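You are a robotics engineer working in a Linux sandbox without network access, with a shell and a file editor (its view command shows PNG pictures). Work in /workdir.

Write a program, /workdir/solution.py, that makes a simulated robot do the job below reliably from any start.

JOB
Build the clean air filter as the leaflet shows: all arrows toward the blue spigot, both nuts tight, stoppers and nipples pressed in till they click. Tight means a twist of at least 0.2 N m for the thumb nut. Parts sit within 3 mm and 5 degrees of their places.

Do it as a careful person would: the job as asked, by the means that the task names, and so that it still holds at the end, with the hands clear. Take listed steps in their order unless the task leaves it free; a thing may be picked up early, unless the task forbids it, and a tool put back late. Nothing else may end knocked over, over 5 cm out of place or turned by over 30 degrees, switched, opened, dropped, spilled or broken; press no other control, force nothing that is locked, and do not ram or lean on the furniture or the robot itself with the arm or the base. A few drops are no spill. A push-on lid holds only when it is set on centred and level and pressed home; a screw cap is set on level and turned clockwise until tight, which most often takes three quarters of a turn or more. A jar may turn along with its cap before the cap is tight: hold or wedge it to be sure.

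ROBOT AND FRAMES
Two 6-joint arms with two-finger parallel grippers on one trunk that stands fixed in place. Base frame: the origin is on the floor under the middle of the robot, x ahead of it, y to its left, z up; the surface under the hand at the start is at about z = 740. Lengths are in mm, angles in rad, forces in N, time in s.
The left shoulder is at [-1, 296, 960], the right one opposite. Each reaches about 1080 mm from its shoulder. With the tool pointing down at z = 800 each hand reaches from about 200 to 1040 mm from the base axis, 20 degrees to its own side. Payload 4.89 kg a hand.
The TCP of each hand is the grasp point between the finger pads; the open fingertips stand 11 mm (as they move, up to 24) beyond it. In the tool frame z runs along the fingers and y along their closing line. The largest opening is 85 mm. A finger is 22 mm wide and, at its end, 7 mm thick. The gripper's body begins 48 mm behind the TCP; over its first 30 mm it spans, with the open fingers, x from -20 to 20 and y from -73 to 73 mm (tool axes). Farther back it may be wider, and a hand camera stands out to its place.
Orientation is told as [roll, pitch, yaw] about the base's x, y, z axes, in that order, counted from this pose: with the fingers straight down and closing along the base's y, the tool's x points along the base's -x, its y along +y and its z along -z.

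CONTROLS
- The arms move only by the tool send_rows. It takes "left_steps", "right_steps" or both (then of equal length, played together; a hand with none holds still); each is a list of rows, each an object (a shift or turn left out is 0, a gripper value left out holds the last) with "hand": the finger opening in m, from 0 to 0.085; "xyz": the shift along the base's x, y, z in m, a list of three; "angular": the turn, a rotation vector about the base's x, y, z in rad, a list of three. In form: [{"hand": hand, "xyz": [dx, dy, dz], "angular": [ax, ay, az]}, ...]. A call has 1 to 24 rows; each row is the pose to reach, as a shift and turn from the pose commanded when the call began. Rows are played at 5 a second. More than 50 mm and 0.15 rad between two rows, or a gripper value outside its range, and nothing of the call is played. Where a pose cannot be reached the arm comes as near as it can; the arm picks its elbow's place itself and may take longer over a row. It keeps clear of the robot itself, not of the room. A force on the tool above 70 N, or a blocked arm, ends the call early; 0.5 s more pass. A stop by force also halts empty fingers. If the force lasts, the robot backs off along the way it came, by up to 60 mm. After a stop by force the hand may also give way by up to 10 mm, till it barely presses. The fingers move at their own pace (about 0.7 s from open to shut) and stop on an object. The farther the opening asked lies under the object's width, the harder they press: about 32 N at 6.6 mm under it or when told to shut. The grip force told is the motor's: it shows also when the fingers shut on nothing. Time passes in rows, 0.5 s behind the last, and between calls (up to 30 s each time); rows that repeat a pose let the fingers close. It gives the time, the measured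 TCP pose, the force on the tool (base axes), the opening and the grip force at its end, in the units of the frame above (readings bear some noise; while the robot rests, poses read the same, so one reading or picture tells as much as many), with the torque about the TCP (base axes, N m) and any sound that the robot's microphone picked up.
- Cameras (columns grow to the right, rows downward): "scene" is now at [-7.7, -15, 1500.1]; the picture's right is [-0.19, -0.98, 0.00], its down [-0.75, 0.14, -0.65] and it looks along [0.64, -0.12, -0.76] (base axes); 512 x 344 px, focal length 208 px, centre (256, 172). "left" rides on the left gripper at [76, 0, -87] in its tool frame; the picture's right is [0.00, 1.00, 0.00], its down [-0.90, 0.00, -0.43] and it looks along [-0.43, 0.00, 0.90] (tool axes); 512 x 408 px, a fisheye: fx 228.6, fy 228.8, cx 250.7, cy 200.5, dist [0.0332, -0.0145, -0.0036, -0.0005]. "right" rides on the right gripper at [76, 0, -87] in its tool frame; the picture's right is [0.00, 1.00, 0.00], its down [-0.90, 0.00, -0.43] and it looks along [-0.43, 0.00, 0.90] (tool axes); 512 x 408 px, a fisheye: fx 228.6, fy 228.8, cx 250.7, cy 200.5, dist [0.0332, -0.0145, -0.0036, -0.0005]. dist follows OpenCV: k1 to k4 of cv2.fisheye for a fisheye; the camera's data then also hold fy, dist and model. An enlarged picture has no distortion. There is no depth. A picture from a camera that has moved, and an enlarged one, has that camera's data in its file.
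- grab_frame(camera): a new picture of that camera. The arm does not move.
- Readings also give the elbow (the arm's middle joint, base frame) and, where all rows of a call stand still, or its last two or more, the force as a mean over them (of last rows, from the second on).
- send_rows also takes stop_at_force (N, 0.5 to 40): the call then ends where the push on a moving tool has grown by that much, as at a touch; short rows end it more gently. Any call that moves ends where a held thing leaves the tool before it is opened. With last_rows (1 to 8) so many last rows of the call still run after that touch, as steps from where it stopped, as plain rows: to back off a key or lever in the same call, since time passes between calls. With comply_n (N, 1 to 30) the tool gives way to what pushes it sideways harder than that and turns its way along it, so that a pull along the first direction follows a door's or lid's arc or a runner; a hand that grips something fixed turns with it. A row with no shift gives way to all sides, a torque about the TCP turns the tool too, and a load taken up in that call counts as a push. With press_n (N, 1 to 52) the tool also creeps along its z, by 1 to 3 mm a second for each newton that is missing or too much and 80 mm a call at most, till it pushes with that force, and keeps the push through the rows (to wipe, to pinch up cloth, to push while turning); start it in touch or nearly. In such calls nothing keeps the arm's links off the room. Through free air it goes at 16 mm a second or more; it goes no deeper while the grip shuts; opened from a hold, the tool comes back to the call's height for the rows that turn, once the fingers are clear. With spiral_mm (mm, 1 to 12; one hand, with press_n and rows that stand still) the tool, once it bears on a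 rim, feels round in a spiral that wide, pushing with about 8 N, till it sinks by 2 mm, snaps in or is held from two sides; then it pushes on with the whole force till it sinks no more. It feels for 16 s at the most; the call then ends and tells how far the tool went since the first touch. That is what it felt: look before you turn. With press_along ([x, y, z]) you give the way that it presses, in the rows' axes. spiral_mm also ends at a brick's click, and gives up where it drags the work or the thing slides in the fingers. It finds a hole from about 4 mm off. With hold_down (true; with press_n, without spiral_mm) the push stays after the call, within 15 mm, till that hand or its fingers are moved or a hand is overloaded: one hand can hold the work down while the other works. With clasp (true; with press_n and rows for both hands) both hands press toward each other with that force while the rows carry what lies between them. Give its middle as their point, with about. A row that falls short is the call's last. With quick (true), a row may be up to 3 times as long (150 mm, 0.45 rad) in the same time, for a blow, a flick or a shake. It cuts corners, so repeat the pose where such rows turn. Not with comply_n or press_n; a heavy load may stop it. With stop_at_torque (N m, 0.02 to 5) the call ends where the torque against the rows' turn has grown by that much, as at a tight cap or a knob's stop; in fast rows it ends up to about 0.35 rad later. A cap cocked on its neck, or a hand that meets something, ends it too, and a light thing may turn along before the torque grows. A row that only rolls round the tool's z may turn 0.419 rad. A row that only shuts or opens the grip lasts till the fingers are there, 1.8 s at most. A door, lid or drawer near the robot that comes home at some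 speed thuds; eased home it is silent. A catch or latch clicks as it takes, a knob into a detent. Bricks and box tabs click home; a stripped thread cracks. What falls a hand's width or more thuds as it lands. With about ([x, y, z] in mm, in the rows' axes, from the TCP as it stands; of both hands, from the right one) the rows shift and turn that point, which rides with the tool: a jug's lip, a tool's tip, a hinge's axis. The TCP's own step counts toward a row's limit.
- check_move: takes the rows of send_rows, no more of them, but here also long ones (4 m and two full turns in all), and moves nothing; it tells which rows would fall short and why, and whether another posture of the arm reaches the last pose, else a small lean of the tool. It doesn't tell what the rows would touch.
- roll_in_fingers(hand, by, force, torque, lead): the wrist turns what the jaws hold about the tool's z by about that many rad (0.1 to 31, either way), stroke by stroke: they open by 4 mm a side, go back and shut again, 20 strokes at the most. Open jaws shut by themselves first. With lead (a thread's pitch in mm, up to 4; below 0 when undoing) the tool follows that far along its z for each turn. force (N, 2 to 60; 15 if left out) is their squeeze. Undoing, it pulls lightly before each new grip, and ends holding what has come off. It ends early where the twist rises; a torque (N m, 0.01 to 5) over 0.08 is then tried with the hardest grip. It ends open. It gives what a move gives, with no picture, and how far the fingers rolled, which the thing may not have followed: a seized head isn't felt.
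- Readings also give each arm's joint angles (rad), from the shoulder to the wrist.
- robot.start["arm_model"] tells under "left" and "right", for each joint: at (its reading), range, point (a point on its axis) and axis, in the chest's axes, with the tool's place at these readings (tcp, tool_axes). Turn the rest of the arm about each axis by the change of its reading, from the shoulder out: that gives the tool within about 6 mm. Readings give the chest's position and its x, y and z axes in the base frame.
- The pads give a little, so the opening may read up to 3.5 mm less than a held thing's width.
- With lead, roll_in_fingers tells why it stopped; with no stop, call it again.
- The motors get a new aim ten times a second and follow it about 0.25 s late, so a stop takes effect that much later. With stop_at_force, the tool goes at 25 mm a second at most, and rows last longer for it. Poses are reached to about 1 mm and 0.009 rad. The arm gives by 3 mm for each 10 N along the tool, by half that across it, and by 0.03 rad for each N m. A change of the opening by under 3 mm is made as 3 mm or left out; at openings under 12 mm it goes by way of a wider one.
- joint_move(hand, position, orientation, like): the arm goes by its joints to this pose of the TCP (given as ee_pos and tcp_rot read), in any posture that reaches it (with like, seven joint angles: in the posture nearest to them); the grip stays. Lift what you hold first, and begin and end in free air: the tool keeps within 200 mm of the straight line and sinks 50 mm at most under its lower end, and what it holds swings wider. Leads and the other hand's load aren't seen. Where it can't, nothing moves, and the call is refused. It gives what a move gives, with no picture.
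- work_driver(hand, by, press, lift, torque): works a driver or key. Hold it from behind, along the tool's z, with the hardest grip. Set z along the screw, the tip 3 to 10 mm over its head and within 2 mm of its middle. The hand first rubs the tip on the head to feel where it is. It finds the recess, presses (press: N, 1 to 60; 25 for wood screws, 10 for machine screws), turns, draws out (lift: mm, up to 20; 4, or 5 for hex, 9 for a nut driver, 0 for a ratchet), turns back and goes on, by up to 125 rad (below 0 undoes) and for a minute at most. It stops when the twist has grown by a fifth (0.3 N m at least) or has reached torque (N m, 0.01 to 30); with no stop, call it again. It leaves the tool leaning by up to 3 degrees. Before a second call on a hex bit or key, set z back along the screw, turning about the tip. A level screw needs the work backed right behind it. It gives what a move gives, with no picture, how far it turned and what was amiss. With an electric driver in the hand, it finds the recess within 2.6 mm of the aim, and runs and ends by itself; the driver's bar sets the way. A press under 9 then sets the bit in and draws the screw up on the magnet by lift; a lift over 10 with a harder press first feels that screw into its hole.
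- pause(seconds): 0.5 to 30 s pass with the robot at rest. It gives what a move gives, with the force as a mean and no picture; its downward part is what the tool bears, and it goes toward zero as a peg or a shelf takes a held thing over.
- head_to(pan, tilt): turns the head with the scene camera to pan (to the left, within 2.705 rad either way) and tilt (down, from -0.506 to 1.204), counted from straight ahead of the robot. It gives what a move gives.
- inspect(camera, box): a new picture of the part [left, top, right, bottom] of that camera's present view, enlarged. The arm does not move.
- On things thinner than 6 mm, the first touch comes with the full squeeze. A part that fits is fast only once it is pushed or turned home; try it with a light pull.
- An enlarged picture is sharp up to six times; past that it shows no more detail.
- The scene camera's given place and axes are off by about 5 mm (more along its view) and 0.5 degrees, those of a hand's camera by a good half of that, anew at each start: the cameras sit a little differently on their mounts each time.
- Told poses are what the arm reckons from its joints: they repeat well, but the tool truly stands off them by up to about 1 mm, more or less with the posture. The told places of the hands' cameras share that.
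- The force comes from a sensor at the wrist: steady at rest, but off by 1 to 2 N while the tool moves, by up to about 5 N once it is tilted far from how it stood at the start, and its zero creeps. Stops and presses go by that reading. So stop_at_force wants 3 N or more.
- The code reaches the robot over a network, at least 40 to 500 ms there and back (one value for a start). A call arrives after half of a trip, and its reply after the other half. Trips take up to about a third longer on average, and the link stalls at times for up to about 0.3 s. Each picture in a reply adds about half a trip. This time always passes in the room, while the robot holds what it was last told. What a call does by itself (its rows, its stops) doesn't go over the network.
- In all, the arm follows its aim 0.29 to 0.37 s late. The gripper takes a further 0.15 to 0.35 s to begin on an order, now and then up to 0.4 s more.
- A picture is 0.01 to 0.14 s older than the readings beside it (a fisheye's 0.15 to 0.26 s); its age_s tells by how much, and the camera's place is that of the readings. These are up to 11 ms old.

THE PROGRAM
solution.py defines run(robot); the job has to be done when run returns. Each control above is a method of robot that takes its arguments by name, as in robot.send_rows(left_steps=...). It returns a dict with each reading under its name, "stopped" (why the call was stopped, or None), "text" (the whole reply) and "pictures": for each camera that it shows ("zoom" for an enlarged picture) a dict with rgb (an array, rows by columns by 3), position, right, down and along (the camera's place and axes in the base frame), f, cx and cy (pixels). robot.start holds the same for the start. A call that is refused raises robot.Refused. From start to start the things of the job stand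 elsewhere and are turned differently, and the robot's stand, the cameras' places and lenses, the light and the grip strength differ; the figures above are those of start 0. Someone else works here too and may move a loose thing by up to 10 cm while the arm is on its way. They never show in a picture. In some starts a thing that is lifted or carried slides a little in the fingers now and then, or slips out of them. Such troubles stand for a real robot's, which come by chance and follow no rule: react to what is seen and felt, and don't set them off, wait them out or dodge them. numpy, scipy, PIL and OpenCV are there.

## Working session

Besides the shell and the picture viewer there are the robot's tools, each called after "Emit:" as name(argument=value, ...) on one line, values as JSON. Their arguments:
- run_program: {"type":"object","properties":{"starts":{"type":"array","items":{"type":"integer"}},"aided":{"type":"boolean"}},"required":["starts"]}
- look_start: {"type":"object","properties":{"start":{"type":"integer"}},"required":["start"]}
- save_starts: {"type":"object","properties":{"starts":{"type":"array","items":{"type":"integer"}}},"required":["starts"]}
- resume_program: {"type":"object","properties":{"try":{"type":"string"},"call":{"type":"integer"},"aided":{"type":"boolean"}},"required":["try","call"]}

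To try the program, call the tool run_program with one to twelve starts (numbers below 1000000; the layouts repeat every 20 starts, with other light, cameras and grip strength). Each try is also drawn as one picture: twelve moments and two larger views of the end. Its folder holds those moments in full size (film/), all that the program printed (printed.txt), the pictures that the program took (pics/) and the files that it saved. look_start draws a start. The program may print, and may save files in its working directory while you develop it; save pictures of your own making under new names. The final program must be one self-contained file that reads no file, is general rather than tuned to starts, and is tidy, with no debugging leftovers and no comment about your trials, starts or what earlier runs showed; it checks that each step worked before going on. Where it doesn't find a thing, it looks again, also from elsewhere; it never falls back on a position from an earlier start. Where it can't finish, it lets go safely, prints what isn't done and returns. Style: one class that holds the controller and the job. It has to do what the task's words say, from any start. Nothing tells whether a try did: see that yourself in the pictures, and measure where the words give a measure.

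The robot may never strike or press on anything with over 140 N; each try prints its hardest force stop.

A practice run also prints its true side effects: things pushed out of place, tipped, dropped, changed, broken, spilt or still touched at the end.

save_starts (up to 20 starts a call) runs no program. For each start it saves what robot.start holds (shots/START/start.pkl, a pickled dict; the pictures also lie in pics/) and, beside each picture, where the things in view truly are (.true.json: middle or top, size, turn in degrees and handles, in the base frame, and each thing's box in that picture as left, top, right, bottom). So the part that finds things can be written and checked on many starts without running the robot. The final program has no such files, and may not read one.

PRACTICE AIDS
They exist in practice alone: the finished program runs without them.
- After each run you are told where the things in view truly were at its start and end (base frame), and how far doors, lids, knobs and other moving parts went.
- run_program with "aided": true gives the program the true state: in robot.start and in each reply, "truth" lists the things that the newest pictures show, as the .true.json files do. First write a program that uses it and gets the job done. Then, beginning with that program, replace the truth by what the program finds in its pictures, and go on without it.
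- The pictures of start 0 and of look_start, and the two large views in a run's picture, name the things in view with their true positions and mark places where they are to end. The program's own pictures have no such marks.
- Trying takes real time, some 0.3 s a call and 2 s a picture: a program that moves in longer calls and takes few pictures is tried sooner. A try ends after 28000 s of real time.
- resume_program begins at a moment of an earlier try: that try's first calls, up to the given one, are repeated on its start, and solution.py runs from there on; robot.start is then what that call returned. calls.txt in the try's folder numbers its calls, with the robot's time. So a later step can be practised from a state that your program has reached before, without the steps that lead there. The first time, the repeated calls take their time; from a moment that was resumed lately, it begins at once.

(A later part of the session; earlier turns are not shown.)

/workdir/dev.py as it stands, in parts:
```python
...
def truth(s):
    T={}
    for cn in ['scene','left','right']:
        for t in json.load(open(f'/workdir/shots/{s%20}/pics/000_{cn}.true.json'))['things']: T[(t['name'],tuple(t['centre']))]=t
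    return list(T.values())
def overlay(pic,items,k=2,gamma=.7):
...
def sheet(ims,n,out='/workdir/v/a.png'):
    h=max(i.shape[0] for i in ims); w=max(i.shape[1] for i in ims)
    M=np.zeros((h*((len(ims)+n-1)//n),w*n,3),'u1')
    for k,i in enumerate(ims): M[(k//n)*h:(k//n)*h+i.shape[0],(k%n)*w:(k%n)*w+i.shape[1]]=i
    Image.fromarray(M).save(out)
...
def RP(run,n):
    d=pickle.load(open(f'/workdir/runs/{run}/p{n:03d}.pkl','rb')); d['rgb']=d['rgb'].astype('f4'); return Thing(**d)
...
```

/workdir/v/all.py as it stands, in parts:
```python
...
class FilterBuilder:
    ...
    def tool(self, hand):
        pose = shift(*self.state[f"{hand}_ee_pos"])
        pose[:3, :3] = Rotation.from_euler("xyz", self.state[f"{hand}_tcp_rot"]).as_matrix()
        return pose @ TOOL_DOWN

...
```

View /workdir/v/a.png

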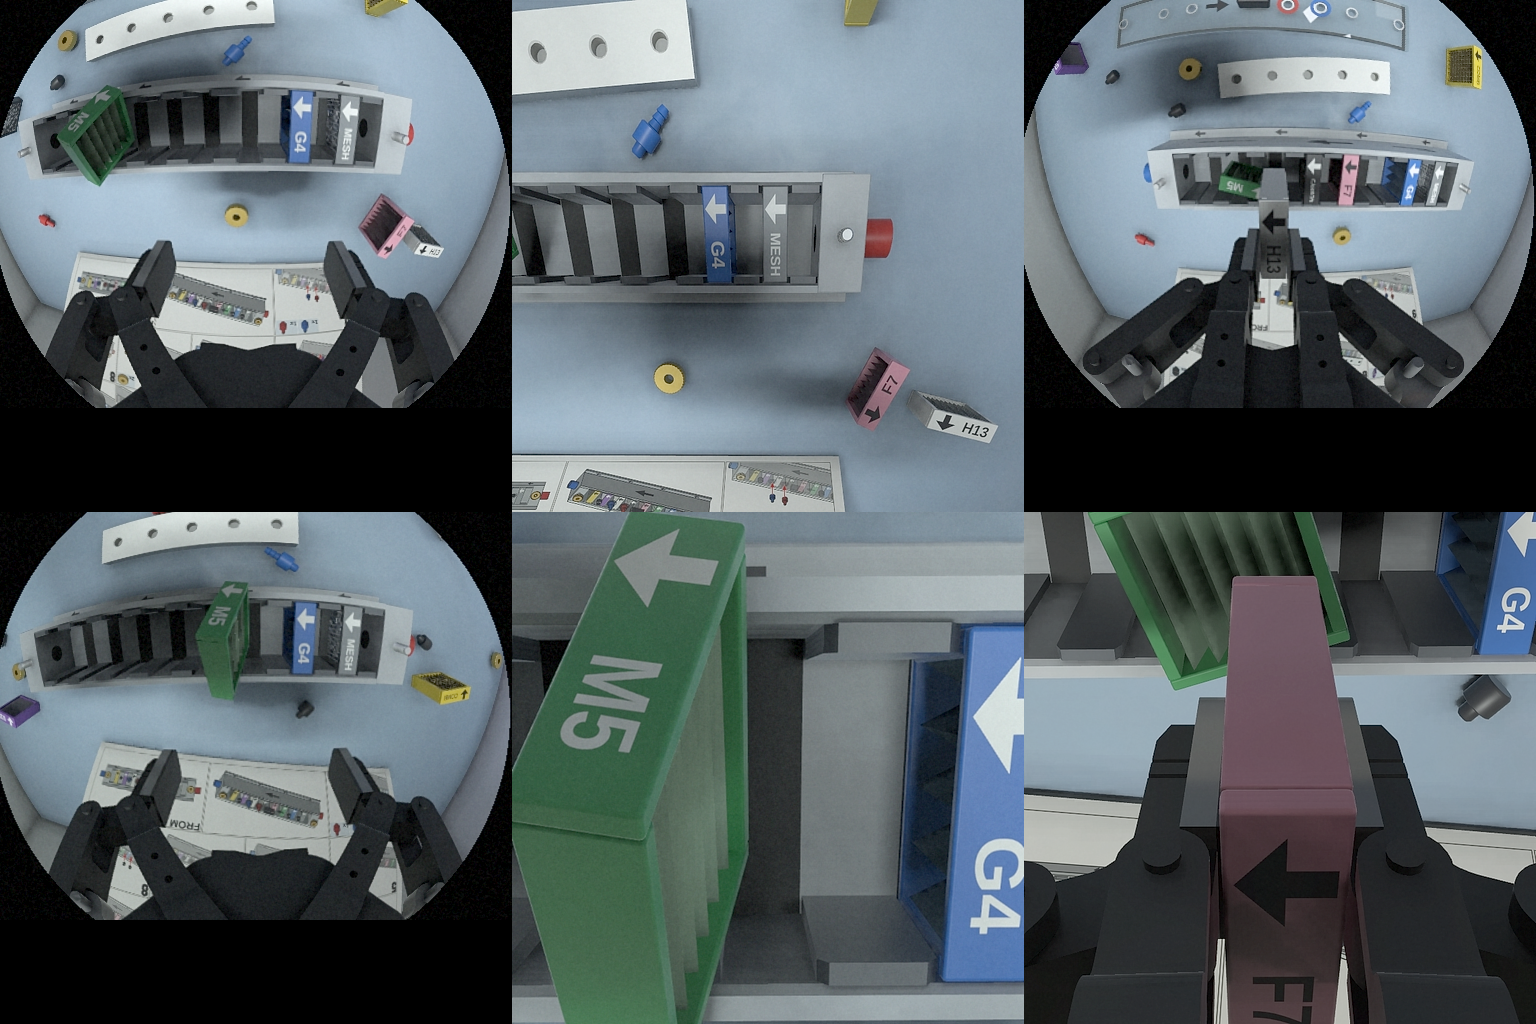

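```bash
cd /workdir && grep -h -B3 "did not close" runs/011_start25/log.txt runs/011_start48/log.txt | cut -c1-170; cat > t6.py <<'E'
from dev import *
import re
ims=[]
for r in ('0','1','25','48'):
    n=[int(re.search(r'\[(\d+)\]',l)[1]) for l in open(f'runs/011_start{r}/log.txt') if 'did not close' in l][0]
    for k in (n-1,n):
        p=RP('011_start'+r,k); im=overlay(p,[],1); ims.append(cv2.resize(im,None,fx=384/im.shape[1],fy=384/im.shape[1]))
        tr=p.truth if isinstance(p.truth,list) else p.truth.get('things',p.truth)
        print(r,k,[(t['name'][:5],t['centre'],t.get('yaw')) for t in tr if np.linalg.norm(np.array(t['centre'][:2])-p.tool[:2,3])<130 and ('nut' in t['name'] or 'stop' in t['name'])],p.tool[:3,3],p.tool[:3,1],p.tool[:3,2])
print(tr[0])
sheet(ims,4)
E
python t6.py
```

```text
PLAN thumb nut at [427.69 -68.6 ] right w26 o40 tilt 0 cam low cost 1.7 direct 1.6s #237
  [67] #240 t592 confirm nut 0.74 d [-0.43 -0.3   0.  ] r [0.   0.   0.01] 
  [67] #243 t600 grasp nut 0.00 d [ 0.14 -0.2  -0.4 ] r [-0.13 -0.01  0.19] 
TROUBLE [68] #245 t601.0 thumb nut: the fingers did not close on it; tool (427.4,-69.1,768.1) yaw -149.8 up [ 0. -0. -1.] w 40.1
--
PLAN stopper at [737.51 105.54] right w16 o30 tilt 15 cam high cost 3.0 direct 0.3s #447
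  [128] #449 t1247 confirm stopper 0.55 d [ 0.66 -0.8   0.  ] r [-0.   -0.   -0.29] 
  [128] #453 t1256 grasp stopper 0.00 d [-0.24 -0.    0.07] r [ 0.28 -0.14 -0.36] 
TROUBLE [129] #455 t1258.3 stopper: the fingers did not close on it; tool (732.9,118.7,767.1) yaw -70.6 up [ 0.09 -0.24 -0.97] w 30.1
0 74 [('blank', [487.0, -370.0, 748.0], -51.0), ('blank', [504.0, -434.0, 748.0], -75.0)] [ 474.5 -355.1  842.7] [0.78 0.63 0.  ] [ 0.4  -0.5  -0.77]
0 75 [('blank', [431.0, -366.0, 748.0], 119.0), ('blank', [504.0, -434.0, 748.0], -75.0)] [ 475.1 -354.9  766.6] [ 0.78  0.62 -0.  ] [ 0.4  -0.51 -0.76]
1 74 [('blank', [429.0, -137.0, 748.0], -85.0)] [ 427.  -117.9  843.4] [-1.   -0.07  0.  ] [ 0.05 -0.64 -0.76]
1 75 [('blank', [482.0, -193.0, 748.0], 12.0)] [ 427.1 -119.7  766.5] [-1.   -0.08  0.  ] [ 0.05 -0.64 -0.77]
25 67 [] [427.5 -68.4 840.2] [-0.5   0.86 -0.  ] [-0. -0. -1.]
25 68 [] [427.4 -69.1 768.1] [-0.5   0.86 -0.  ] [ 0. -0. -1.]
48 128 [('blank', [737.0, 108.0, 748.0], -160.0)] [732.7 119.2 843.1] [-0.94 -0.34 -0.  ] [ 0.09 -0.24 -0.97]
48 129 [('blank', [716.0, 162.0, 748.0], 30.0)] [732.9 118.7 767.1] [-0.94 -0.33 -0.  ] [ 0.09 -0.24 -0.97]
{'name': 'filter housing', 'centre': [738.0, -147.0, 783.0], 'size': [428.0, 90.0, 86.0], 'yaw': -89.0, 'tilt': 0, 'foot_top_z': [740.0, 826.0]}
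```

View /workdir/v/a.png

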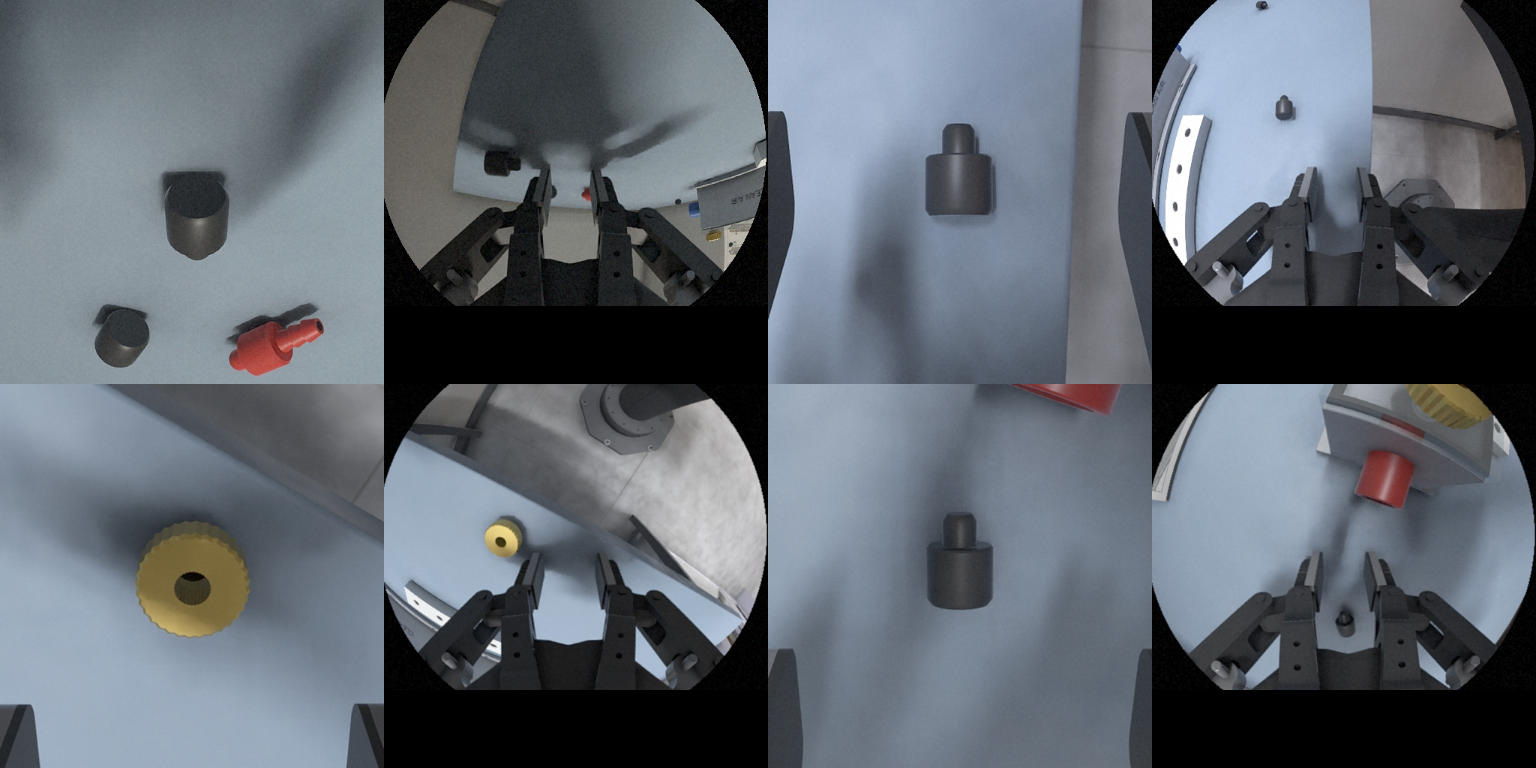

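```bash
cd /workdir; wc -l src/*.py *.py; nproc; free -g
```

```text
   111 src/10_geom.py
   160 src/20_models.py
   128 src/25_arm.py
   198 src/30_vision.py
   124 src/40_find.py
   138 src/45_grasps.py
   161 src/50_control.py
   313 src/60_job.py
    82 base.py
    52 dbg.py
    39 dev.py
    38 exp.py
    13 g.py
    40 kin.py
     9 lay.py
     6 main.py
    38 meas.py
    21 mos.py
    10 room.py
    36 room2.py
     8 sheet.py
  1391 solution.py
    14 t1.py
    17 t2.py
    21 t3.py
    17 t4.py
    32 t5.py
    11 t6.py
    18 tv.py
  3246 total
2
               total        used        free      shared  buff/cache   available
Mem:               3           0           3           0           0           3
Swap:              0           0           0
```

```bash
cd /workdir; cat src/10_geom.py src/20_models.py src/25_arm.py
```

```text
"""Builds the clean air filter: eight cartridges, the cover, two nuts, three stoppers and two nipples.

Parts are found by fitting their edges to the hand cameras' pictures. Every grasp and every move is
first tried on a model of the arms and the room. Lengths are in mm; poses are 4 x 4 matrices.
"""
from functools import lru_cache
from itertools import product
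from types import SimpleNamespace as Thing

import cv2
import numpy as np
from scipy import fft
from scipy.optimize import linear_sum_assignment
from scipy.spatial.transform import Rotation

X, Y, Z = np.eye(3)
TABLE_Z = 740.0
CRUISE_Z = 862.0
TOOL_DOWN = np.diag([-1.0, 1.0, -1.0, 1.0])


# ---------------------------------------------------------------- poses

def shift(x=0.0, y=0.0, z=0.0):
    pose = np.eye(4)
    pose[:3, 3] = x, y, z
    return pose


def twist(rotvec):
    pose = np.eye(4)
    pose[:3, :3] = cv2.Rodrigues(np.asarray(rotvec, float))[0]
    return pose


def turn(axis, degrees):
    return twist(axis * np.radians(degrees))


def inv(pose):
    return np.linalg.inv(pose)


def apply(pose, points):
    return np.asarray(points, float) @ pose[:3, :3].T + pose[:3, 3]


def unit(v):
    return v / np.maximum(np.linalg.norm(v, axis=-1, keepdims=True), 1e-9)


def rotvec_between(a, b):
    return Rotation.from_matrix(b[:3, :3] @ a[:3, :3].T).as_rotvec()


def degrees_between(a, b):
    return np.degrees(np.linalg.norm(rotvec_between(a, b)))


def distance(a, b):
    return np.linalg.norm(a[:3, 3] - b[:3, 3])


def heading(v):
    return np.degrees(np.arctan2(v[1], v[0]))


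def nudged(pose, step, axes=np.eye(3)):
    """The pose shifted by step[:3] and turned about its origin by step[3:] degrees, along the given axes."""
    moved = pose.copy()
    moved[:3, :3] = cv2.Rodrigues(axes @ np.radians(step[3:]))[0] @ pose[:3, :3]
    moved[:3, 3] += axes @ step[:3]
    return moved


# ---------------------------------------------------------------- boxes: (x0, x1, y0, y1, z0, z1) in a frame

def placed_boxes(pose, boxes):
    """A list of (inverse pose of the box's middle, half sizes)."""
    spans = np.reshape(boxes, (-1, 3, 2))
    back = inv(pose)
    return [(shift(*-span.mean(1)) @ back, np.abs(span[:, 1] - span[:, 0]) / 2) for span in spans]


def box_distances(points, boxes):
    """The signed distance from each box (rows) to each point (columns)."""
    back, half = (np.array(column) for column in zip(*boxes))
    out = np.abs(points @ back[:, :3, :3].transpose(0, 2, 1) + back[:, None, :3, 3]) - half[:, None]
    return np.linalg.norm(np.maximum(out, 0), axis=-1) + np.minimum(out.max(-1), 0)


def hidden(points, eye, boxes):
    """Which points lie behind or inside one of the boxes, as seen from the eye."""
    covered = np.zeros(points.shape[:-1], bool)
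    for back, half in boxes:
        start = apply(back, eye)
        ray = apply(back, points) - start + 1e-9
        a, b = (-half - start) / ray, (half - start) / ray
        near, far = np.minimum(a, b).max(-1), np.maximum(a, b).min(-1)
        covered |= (near < far) & (near < 1) & (far > 0)
    return covered


def box_points(box, step):
    """A grid of points on the surface of a box."""
    spans = np.reshape(box, (3, 2))
    lines = [np.linspace(a, b, int(np.ceil(abs(b - a) / step)) + 1) for a, b in spans]
    grid = np.array(list(product(*lines)))
    return grid[((grid == spans[:, 0]) | (grid == spans[:, 1])).any(1)]


# ---------------------------------------------------------------- edge models: rows of (point, tangent)

def polyline(corners, z, step, closed=True):
    corners = np.array([(*c, z)[:3] for c in corners], float)
    rows = []
    for a, b in zip(corners, np.roll(corners, -1, 0) if closed else corners[1:]):
        n = max(1, round(np.linalg.norm(b - a) / step))
        rows += [[*(a + (b - a) * (i + 0.5) / n), *unit(b - a)] for i in range(n)]
    return np.array(rows)


def rectangle(half_x, half_y, z, step, x=0.0):
    return polyline([(x - half_x, -half_y), (x + half_x, -half_y), (x + half_x, half_y), (x - half_x, half_y)], z, step)


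def circle(radius, z, step, x=0.0):
    a = np.linspace(0, 2 * np.pi, max(8, round(2 * np.pi * radius / step)), endpoint=False)
    return np.stack([x + radius * np.cos(a), radius * np.sin(a), 0 * a + z, -np.sin(a), np.cos(a), 0 * a], 1)


def cuboid_edges(half, eye, step):
    """The edges of a box about the origin that border a face turned toward the eye."""
    rows = []
    for axis, s, t in product(range(3), (-1, 1), (-1, 1)):
        i, j = (axis + 1) % 3, (axis + 2) % 3
        if s * eye[i] > half[i] or t * eye[j] > half[j]:
            ends = np.zeros((2, 3))
            ends[:, axis], ends[:, i], ends[:, j] = (1 - half[axis], half[axis] - 1), s * half[i], t * half[j]
            rows.append(polyline(ends, 0, step, closed=False))
    return np.vstack(rows)


def lathe_edges(profile, eye, step):
    """The outline of a solid of revolution about z; the profile lists (z, radius) from the bottom up."""
    zs, rs = np.array(profile, float).T
    rows = [circle(r, z, step) for z, r in profile]
    for (z0, r0), (z1, r1), side in ((a, b, s) for a, b in zip(profile, profile[1:]) for s in (-1, 1)):
        reach = np.hypot(*eye[:2])
        if z1 - z0 > 2 and reach > 2 * r0:
            a = np.arctan2(eye[1], eye[0]) + side * np.arccos(r0 / reach)
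            ends = [(r * np.cos(a), r * np.sin(a), z) for z, r in ((z0, r0), (z1, r1))]
            rows.append(polyline(ends, 0, step / 2, closed=False))
    rows = np.vstack(rows)
    sight = unit(eye - rows[:, :3])[:, None]

    def pierced(depths, swell):
        probe = rows[:, None, :3] + sight * depths[:, None]
        return (np.hypot(probe[..., 0], probe[..., 1]) < np.interp(probe[..., 2], zs, rs, -9, -9) + swell).any(1)

    ahead, behind = pierced(np.arange(0.7, 40, 0.7), -0.1), pierced(-np.arange(2.0, 40, 0.7), -0.9)
    return rows[~ahead & ~behind]


SLOTS = [-133.0 + 38 * k for k in range(8)]
STUDS = (-177.0, 177.0)
STOPPER_HOLES = (-114.0, -76.0, 114.0)
NIPPLE_HOLES = {"red": 38.0, "blue": 76.0}
CARTRIDGE_HALF = np.array([8.0, 27.5, 30.0])
ARROW = [(-6.7, -17.8), (0, -17.8), (0, -23.6), (6.7, -15.2), (0, -6.8), (0, -12.6), (-6.7, -12.6)]
COVER_ARROW = [(-57.6, -2.7), (-43.8, -2.7), (-43.8, -8.7), (-29.5, 0), (-43.8, 8.7), (-43.8, 2.7), (-57.6, 2.7)]
STEM = [(-8, 2.8), (-6.5, 4), (-0.01, 4), (0, 8)]
STOPPER = STEM + [(13, 8), (14, 7)]
NIPPLE = STEM + [(12.8, 8), (14, 6.6), (14.01, 4), (19, 2.8), (19.01, 4), (24, 2.8), (24.01, 4), (29, 2.8)]
NUT = [(0, 8), (4.99, 8), (5, 13.1), (14.3, 13.1), (15, 12.6)]


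def cartridge_edges(eye):
    body = cuboid_edges(CARTRIDGE_HALF, eye, 2.0)
    return np.vstack([body, polyline(ARROW, 30, 0.7)]) if eye[2] > 30 else body


def nut_edges(eye):
    return np.vstack([lathe_edges(NUT, eye, 1.0), circle(4.27, 15 if eye[2] > 7 else 0, 0.7)])


def stopper_edges(eye):
    outline = lathe_edges(STOPPER, eye, 1.0)
    return np.vstack([outline[outline[:, 2] < 14], circle(7, 14, 1.0)]) if unit(eye)[2] > 0.6 else outline


def cover_edges(eye=None):
    rings = [(u, r) for u in STUDS for r in (5.7, 8.0)]
    rings += [(u, r) for u in (*STOPPER_HOLES, *NIPPLE_HOLES.values()) for r in (5.3, 7.5)]
    rings += [(u, 12.6) for u in NIPPLE_HOLES.values()]
    gasket = [rectangle(190.5, 33, -6.5, 4), rectangle(185.2, 28.5, -7.8, 4)]
    return np.vstack([*(circle(r, 0, 1.5, u) for u, r in rings), polyline(COVER_ARROW, 0, 1.5), *gasket])


def housing_edges(eye=None):
    rows = [rectangle(192, 34, 0, 3), rectangle(162, 28.7, 0, 3)]
    return np.vstack(rows + [polyline([(u, -30), (u, 30)], 0, 2, closed=False) for u in (-192, -162, 162, 192)])


def block_edges(eye=None):
    return np.vstack([rectangle(100, 20, 0, 4)] + [circle(5, 0, 3, u) for u in (-80, -40, 0, 40, 80)])


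# Frames: z is up in the finished filter and x is along the arrow. The origin is the middle of a cartridge,
# the underside of a nut or of a plug's head, the middle of the top face of the housing, cover, block and
# table, and the middle of the leaflet's lower edge (x into its face, z up the sheet).
EDGES = {
    "cartridge": cartridge_edges,
    "nut": nut_edges,
    "stopper": stopper_edges,
    "nipple": lambda eye: lathe_edges(NIPPLE, eye, 1.0),
    "cover": cover_edges,
    "housing": housing_edges,
    "block": block_edges,
    "table": lambda eye: rectangle(350, 500, 0, 10),
    "leaflet": lambda eye: polyline([(0, 210, 0), (0, -210, 0), (0, -210, 297), (0, 210, 297)], 0, 5),
}
BOXES = {
    "cartridge": [(-8, 8, -27.5, 27.5, -30, 30)],
    "nut": [(-13, 13, -13, 13, 0, 15)],
    "stopper": [(-8, 8, -8, 8, 0, 14), (-4, 4, -4, 4, -8, 0)],
    "nipple": [(-8, 8, -8, 8, 0, 14), (-4, 4, -4, 4, -8, 29)],
    "cover": [(-192, 192, -34, 34, -8, 0), (-18, 18, -7, 7, 0, 22)],
    "housing": [(-192, 192, 24.5, 34, -68, 0), (-192, 192, -34, -24.5, -68, 0), (-192, 192, -45, 45, -68, -60),
                (-192, -162, -34, 34, -68, 0), (162, 192, -34, 34, -68, 0), (-181, -173, -4, 4, 0, 18),
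                (173, 181, -4, 4, 0, 18), (-214, -192, -13, 13, -43, -17), (192, 214, -13, 13, -43, -17)],
    "block": [(-100, 100, -20, 20, -16, 0)],
    "leaflet": [(0, 150, -212, 212, -60, 300)],
    "table": [(-350, 350, -500, 500, -200, -2),  # its top, the walls to the right and behind, the cabinet
              (-2000, 900, -900, -510, -740, 1500), (355, 900, -900, 1500, -740, 1500), (-310, 400, 510, 1500, -740, 165)],
}


def boxes_of(things):
    return [box for thing in things for box in placed_boxes(thing.pose, BOXES[thing.kind])]


LARGE = ("housing", "cover", "block", "leaflet")
# How far above its seat a part is let go or begins to be turned, and how much higher it first meets the filter.
STANDOFF = {"cartridge": 0, "cover": 0, "nut": 7.3, "stopper": 3, "nipple": 3}
ENTRY = {"cartridge": 60, "cover": 17, "nut": 2, "stopper": 5, "nipple": 5}
PLUGS = ("stopper", "nipple")
PROFILES = {"nut": NUT, "stopper": STOPPER, "nipple": NIPPLE}
MIDDLES = {"cartridge": (0, 0, 0), "cover": (0, 0, 0), "nut": (0, 0, 10), "stopper": (0, 0, 7), "nipple": (0, 0, 7)}
RED_AND_BLUE = {"housing": [(-206, 0, -20), (206, 0, -20)], "cover": [(38, 10, 0), (76, 10, 0)]}

# The leaflet's steps: name, kind, seat in the housing's frame, and how the part looks. A look is the log of
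# red and of blue over green, relative to the table's, and the log contrast of the arrow or of the whole part.
STEPS = [
    ("mesh guard", "cartridge", (SLOTS[0], 0, -30), (0.09, -0.08, 0.57)),
    ("coarse cartridge", "cartridge", (SLOTS[1], 0, -30), (-0.23, 0.37, 0.75)),
    ("medium cartridge", "cartridge", (SLOTS[2], 0, -30), (-0.55, -0.6, 0.55)),
    ("fine cartridge", "cartridge", (SLOTS[3], 0, -30), (0.5, 0.0, -0.9)),
    ("carbon cartridge", "cartridge", (SLOTS[4], 0, -30), (0.1, -0.08, 1.25)),
    ("absolute cartridge", "cartridge", (SLOTS[5], 0, -30), (0.12, -0.12, -1.3)),
    ("safety cartridge", "cartridge", (SLOTS[6], 0, -30), (0.4, 0.42, 0.95)),
    ("flow straightener", "cartridge", (SLOTS[7], 0, -30), (0.27, -1.12, -1.15)),
    ("cover", "cover", (0, 0, 9), (0, 0, 0)),
    *(("thumb nut", "nut", (u, 0, 9), (0.3, -0.8, 0.35)) for u in STUDS),
    *(("stopper", "stopper", (u, 0, 9), (0.1, -0.07, -1.0)) for u in STOPPER_HOLES),
    ("red nipple", "nipple", (NIPPLE_HOLES["red"], 0, 9), (1.15, -0.15, -0.85)),
    ("blue nipple", "nipple", (NIPPLE_HOLES["blue"], 0, 9), (-0.43, 0.47, -0.35)),
]
STEPS = [Thing(name=name, kind=kind, seat=shift(*seat), look=np.array(look)) for name, kind, seat, look in STEPS]


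# ---------------------------------------------------------------- the arms and the hands

SIDE = {"left": 1, "right": -1}
SHOULDER = np.array([60.0, 420.0, 960.0])
UPPER_ARM, FOREARM, WRIST_LINK, WRIST_TO_TCP = 425.0, 392.0, 100.0, 242.1
CAMERA = shift(76, 0, -87) @ turn(Y, -25.5) @ turn(Z, 90)
CAMERA_BOX = (60, 97, -14, 14, -114, -82)
PARK = {"left": shift(330, 400, 1250) @ TOOL_DOWN, "right": shift(300, -285, 1300) @ TOOL_DOWN}


def posture(hand, poses):
    """For a stack of tool poses: which are in reach, the roll of the wrist, and balls that enclose the arm."""
    mirror = np.array([1, SIDE[hand], 1])
    x, z = poses[:, :3, 0] * mirror, poses[:, :3, 2] * mirror
    wrist = poses[:, :3, 3] * mirror - SHOULDER - WRIST_TO_TCP * z
    radius = np.maximum(np.hypot(wrist[:, 0], wrist[:, 1]), 135)
    pan = np.arctan2(wrist[:, 1], wrist[:, 0]) + np.arcsin(134 / radius)
    ahead = np.stack([np.cos(pan), np.sin(pan), 0 * pan], 1)
    outward = np.cross(Z, ahead)
    link = unit(np.cross(z, outward))
    fore_end = wrist - WRIST_LINK * link + 127 * outward
    far, high = (fore_end * ahead).sum(1), fore_end[:, 2]
    bend = np.arccos(np.clip((far ** 2 + high ** 2 - UPPER_ARM ** 2 - FOREARM ** 2) / (2 * UPPER_ARM * FOREARM), -1, 1))
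    lift = np.arctan2(far, high) - np.arctan2(FOREARM * np.sin(bend), UPPER_ARM + FOREARM * np.cos(bend))
    pitch = lift + bend - np.arctan2(-link[:, 2], (link * ahead).sum(1))
    roll = np.arctan2(-(x * np.cross(link, z)).sum(1), -(x * link).sum(1)) * SIDE[hand]
    reachable = (bend > 0.22) & (bend < 2.75) & (pitch > -1.0) & (np.abs(roll) < 2.97) & (radius > 220)
    reachable &= np.abs((z * outward).sum(1)) < 0.9
    elbow = UPPER_ARM * (np.sin(lift)[:, None] * ahead + np.cos(lift)[:, None] * Z) - 7 * outward
    balls = [elbow + (fore_end - elbow) * f for f in (0.3, 0.6, 0.8)] + [fore_end + 20 * outward]
    balls += [elbow + 20 * outward, wrist - WRIST_LINK * link - 15 * link, wrist - 15 * z, wrist + 55 * z]
    return reachable, roll, (np.stack(balls, 1) + SHOULDER) * mirror


def fingertip(opening):
    """How far the fingertips stand beyond the TCP."""
    return np.interp(opening, [27, 55, 85], [24, 20, 11])


def finger_boxes(opening):
    h, tip = opening / 2, fingertip(opening)
    one = [(-11, 11, h, h + 7, tip - 38, tip), (-7.5, 7.5, h + 5, h + 13, tip - 46, tip - 7),
           (-13.5, 13.5, h + 5, h + 30, tip - 58, tip - 42), (-19.5, 19.5, 8, 48 + h / 2, -58, tip - 60),
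           (-19.5, 19.5, 8, 68, -90, -58)]
    return one + [(x0, x1, -y1, -y0, z0, z1) for x0, x1, y0, y1, z0, z1 in one]


PALM_BOXES = [(-30, 30, -42, 42, -105, -50), (-38, 38, -38, 38, -160, -90), (-53, -30, -20, 20, -120, -83)]


@lru_cache(None)
def hand_points(opening):
    """Points on the hand, and the room that each of them needs."""
    boxes = finger_boxes(opening)
    fine = np.vstack([box_points(box, 6.5) for box in boxes[:2] + boxes[5:7]])
    coarse = np.vstack([box_points(box, 22) for box in [*boxes[2:5], *boxes[7:], *PALM_BOXES, CAMERA_BOX]])
    return np.vstack([fine, coarse]), np.repeat([0.0, 3.0], [len(fine), len(coarse)])


def clearances(hand, poses, opening, boxes, load=None):
    """For a stack of tool poses, the gap from the arm, the hand and its load to the boxes; -99 if out of reach."""
    reachable, _, balls = posture(hand, poses)
    points, room = hand_points(round(opening))
    if load is not None:
        points, room = np.vstack([points, load]), np.append(room, np.zeros(len(load)))
    gaps = np.full(len(poses), -99.0)
    for i in np.flatnonzero(reachable):
        camera = apply(poses[i], [(90, 0, -100)])
        if np.linalg.norm(balls[i, :4] - camera, axis=1).min() > 85:
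            near = [box for box, gap in zip(boxes, box_distances(poses[i, None, :3, 3], boxes)[:, 0]) if gap < 230]
            gaps[i] = (box_distances(balls[i], boxes) - 50).min()
            if near:
                gaps[i] = min(gaps[i], (box_distances(apply(poses[i], points), near) - room).min())
    return gaps


def sweep(hand, start, goal, step=45.0):
    """Poses on a straight line, close enough to be rows; the wrist rolls evenly, within its range."""
    roll = posture(hand, np.array([start, goal]))[1]
    axis = np.cross(start[:3, 2], goal[:3, 2])
    swing = unit(axis) * np.arctan2(np.linalg.norm(axis), start[:3, 2] @ goal[:3, 2])
    count = int(distance(start, goal) / step) + 1
    while True:
        shares = np.arange(1, count + 1) / count
        poses = np.array([twist(f * swing) @ start for f in shares])
        poses[:, :3, 3] = start[:3, 3] + shares[:, None] * (goal[:3, 3] - start[:3, 3])
        lag = posture(hand, poses)[1] - roll[0] - shares * (roll[1] - roll[0])
        poses = poses @ np.array([twist(Z * a) for a in lag])
        widest = max(degrees_between(a, b) for a, b in zip([start, *poses], poses))
        if widest < 8 or count > 90:
            return poses
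        count = max(count + 1, min(int(count * widest / 7.8), 91))


@lru_cache(None)
def part_points(kind):
    return np.vstack([box_points(box, 30 if kind == "cover" else 14) for box in BOXES[kind]])


def raised(pose, level, opening, load=None):
    """The tool pose, lifted if need be so that no point of the hand or its load is below the level."""
    points = hand_points(round(opening))[0]
    lowest = apply(pose, points if load is None else np.vstack([points, load]))[:, 2].min()
    return shift(z=max(0.0, level - lowest)) @ pose


def upright(pose):
    """The tool pose, swung about the TCP so that the fingers point straight down."""
    axis = np.cross(pose[:3, 2], -Z)
    return nudged(pose, np.r_[0, 0, 0, unit(axis) * np.degrees(np.arcsin(np.linalg.norm(axis)))])


def route(hand, start, goal, opening, room, load=None):
    """Rows that lead straight up, across above everything on the table, and straight down; None if there are none."""
    hub = np.array([500, -50 + 190 * SIDE[hand], 1050])
    for level in (CRUISE_Z, CRUISE_Z + 70, CRUISE_Z + 160):
        first, last = (raised(pose, level, opening, load) for pose in (start, goal))
        needed = min(8.0, clearances(hand, np.array([first, last]), opening, room, load).min() - 2)
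        straight = [raised(upright(pose), level, opening, load) for pose in (first, last)]
        drawn_in = [shift(*(hub - pose[:3, 3])) @ pose for pose in (first, *straight, last)]
        for detour in ([], straight, drawn_in[3:], drawn_in[:1], drawn_in) if needed > -6 else ():
            stops = [start, first, *detour, last, goal]
            legs = [sweep(hand, a, b) for a, b in zip(stops, stops[1:])]
            if all(clearances(hand, leg, opening, room, load).min() > needed for leg in legs[1:-1]):
                moving = [leg for leg, a in zip(legs, stops) if distance(a, leg[-1]) + degrees_between(a, leg[-1]) > 0.5]
                return [pose for leg in moving for pose in (*leg, leg[-1])] + [goal]
    return None
```

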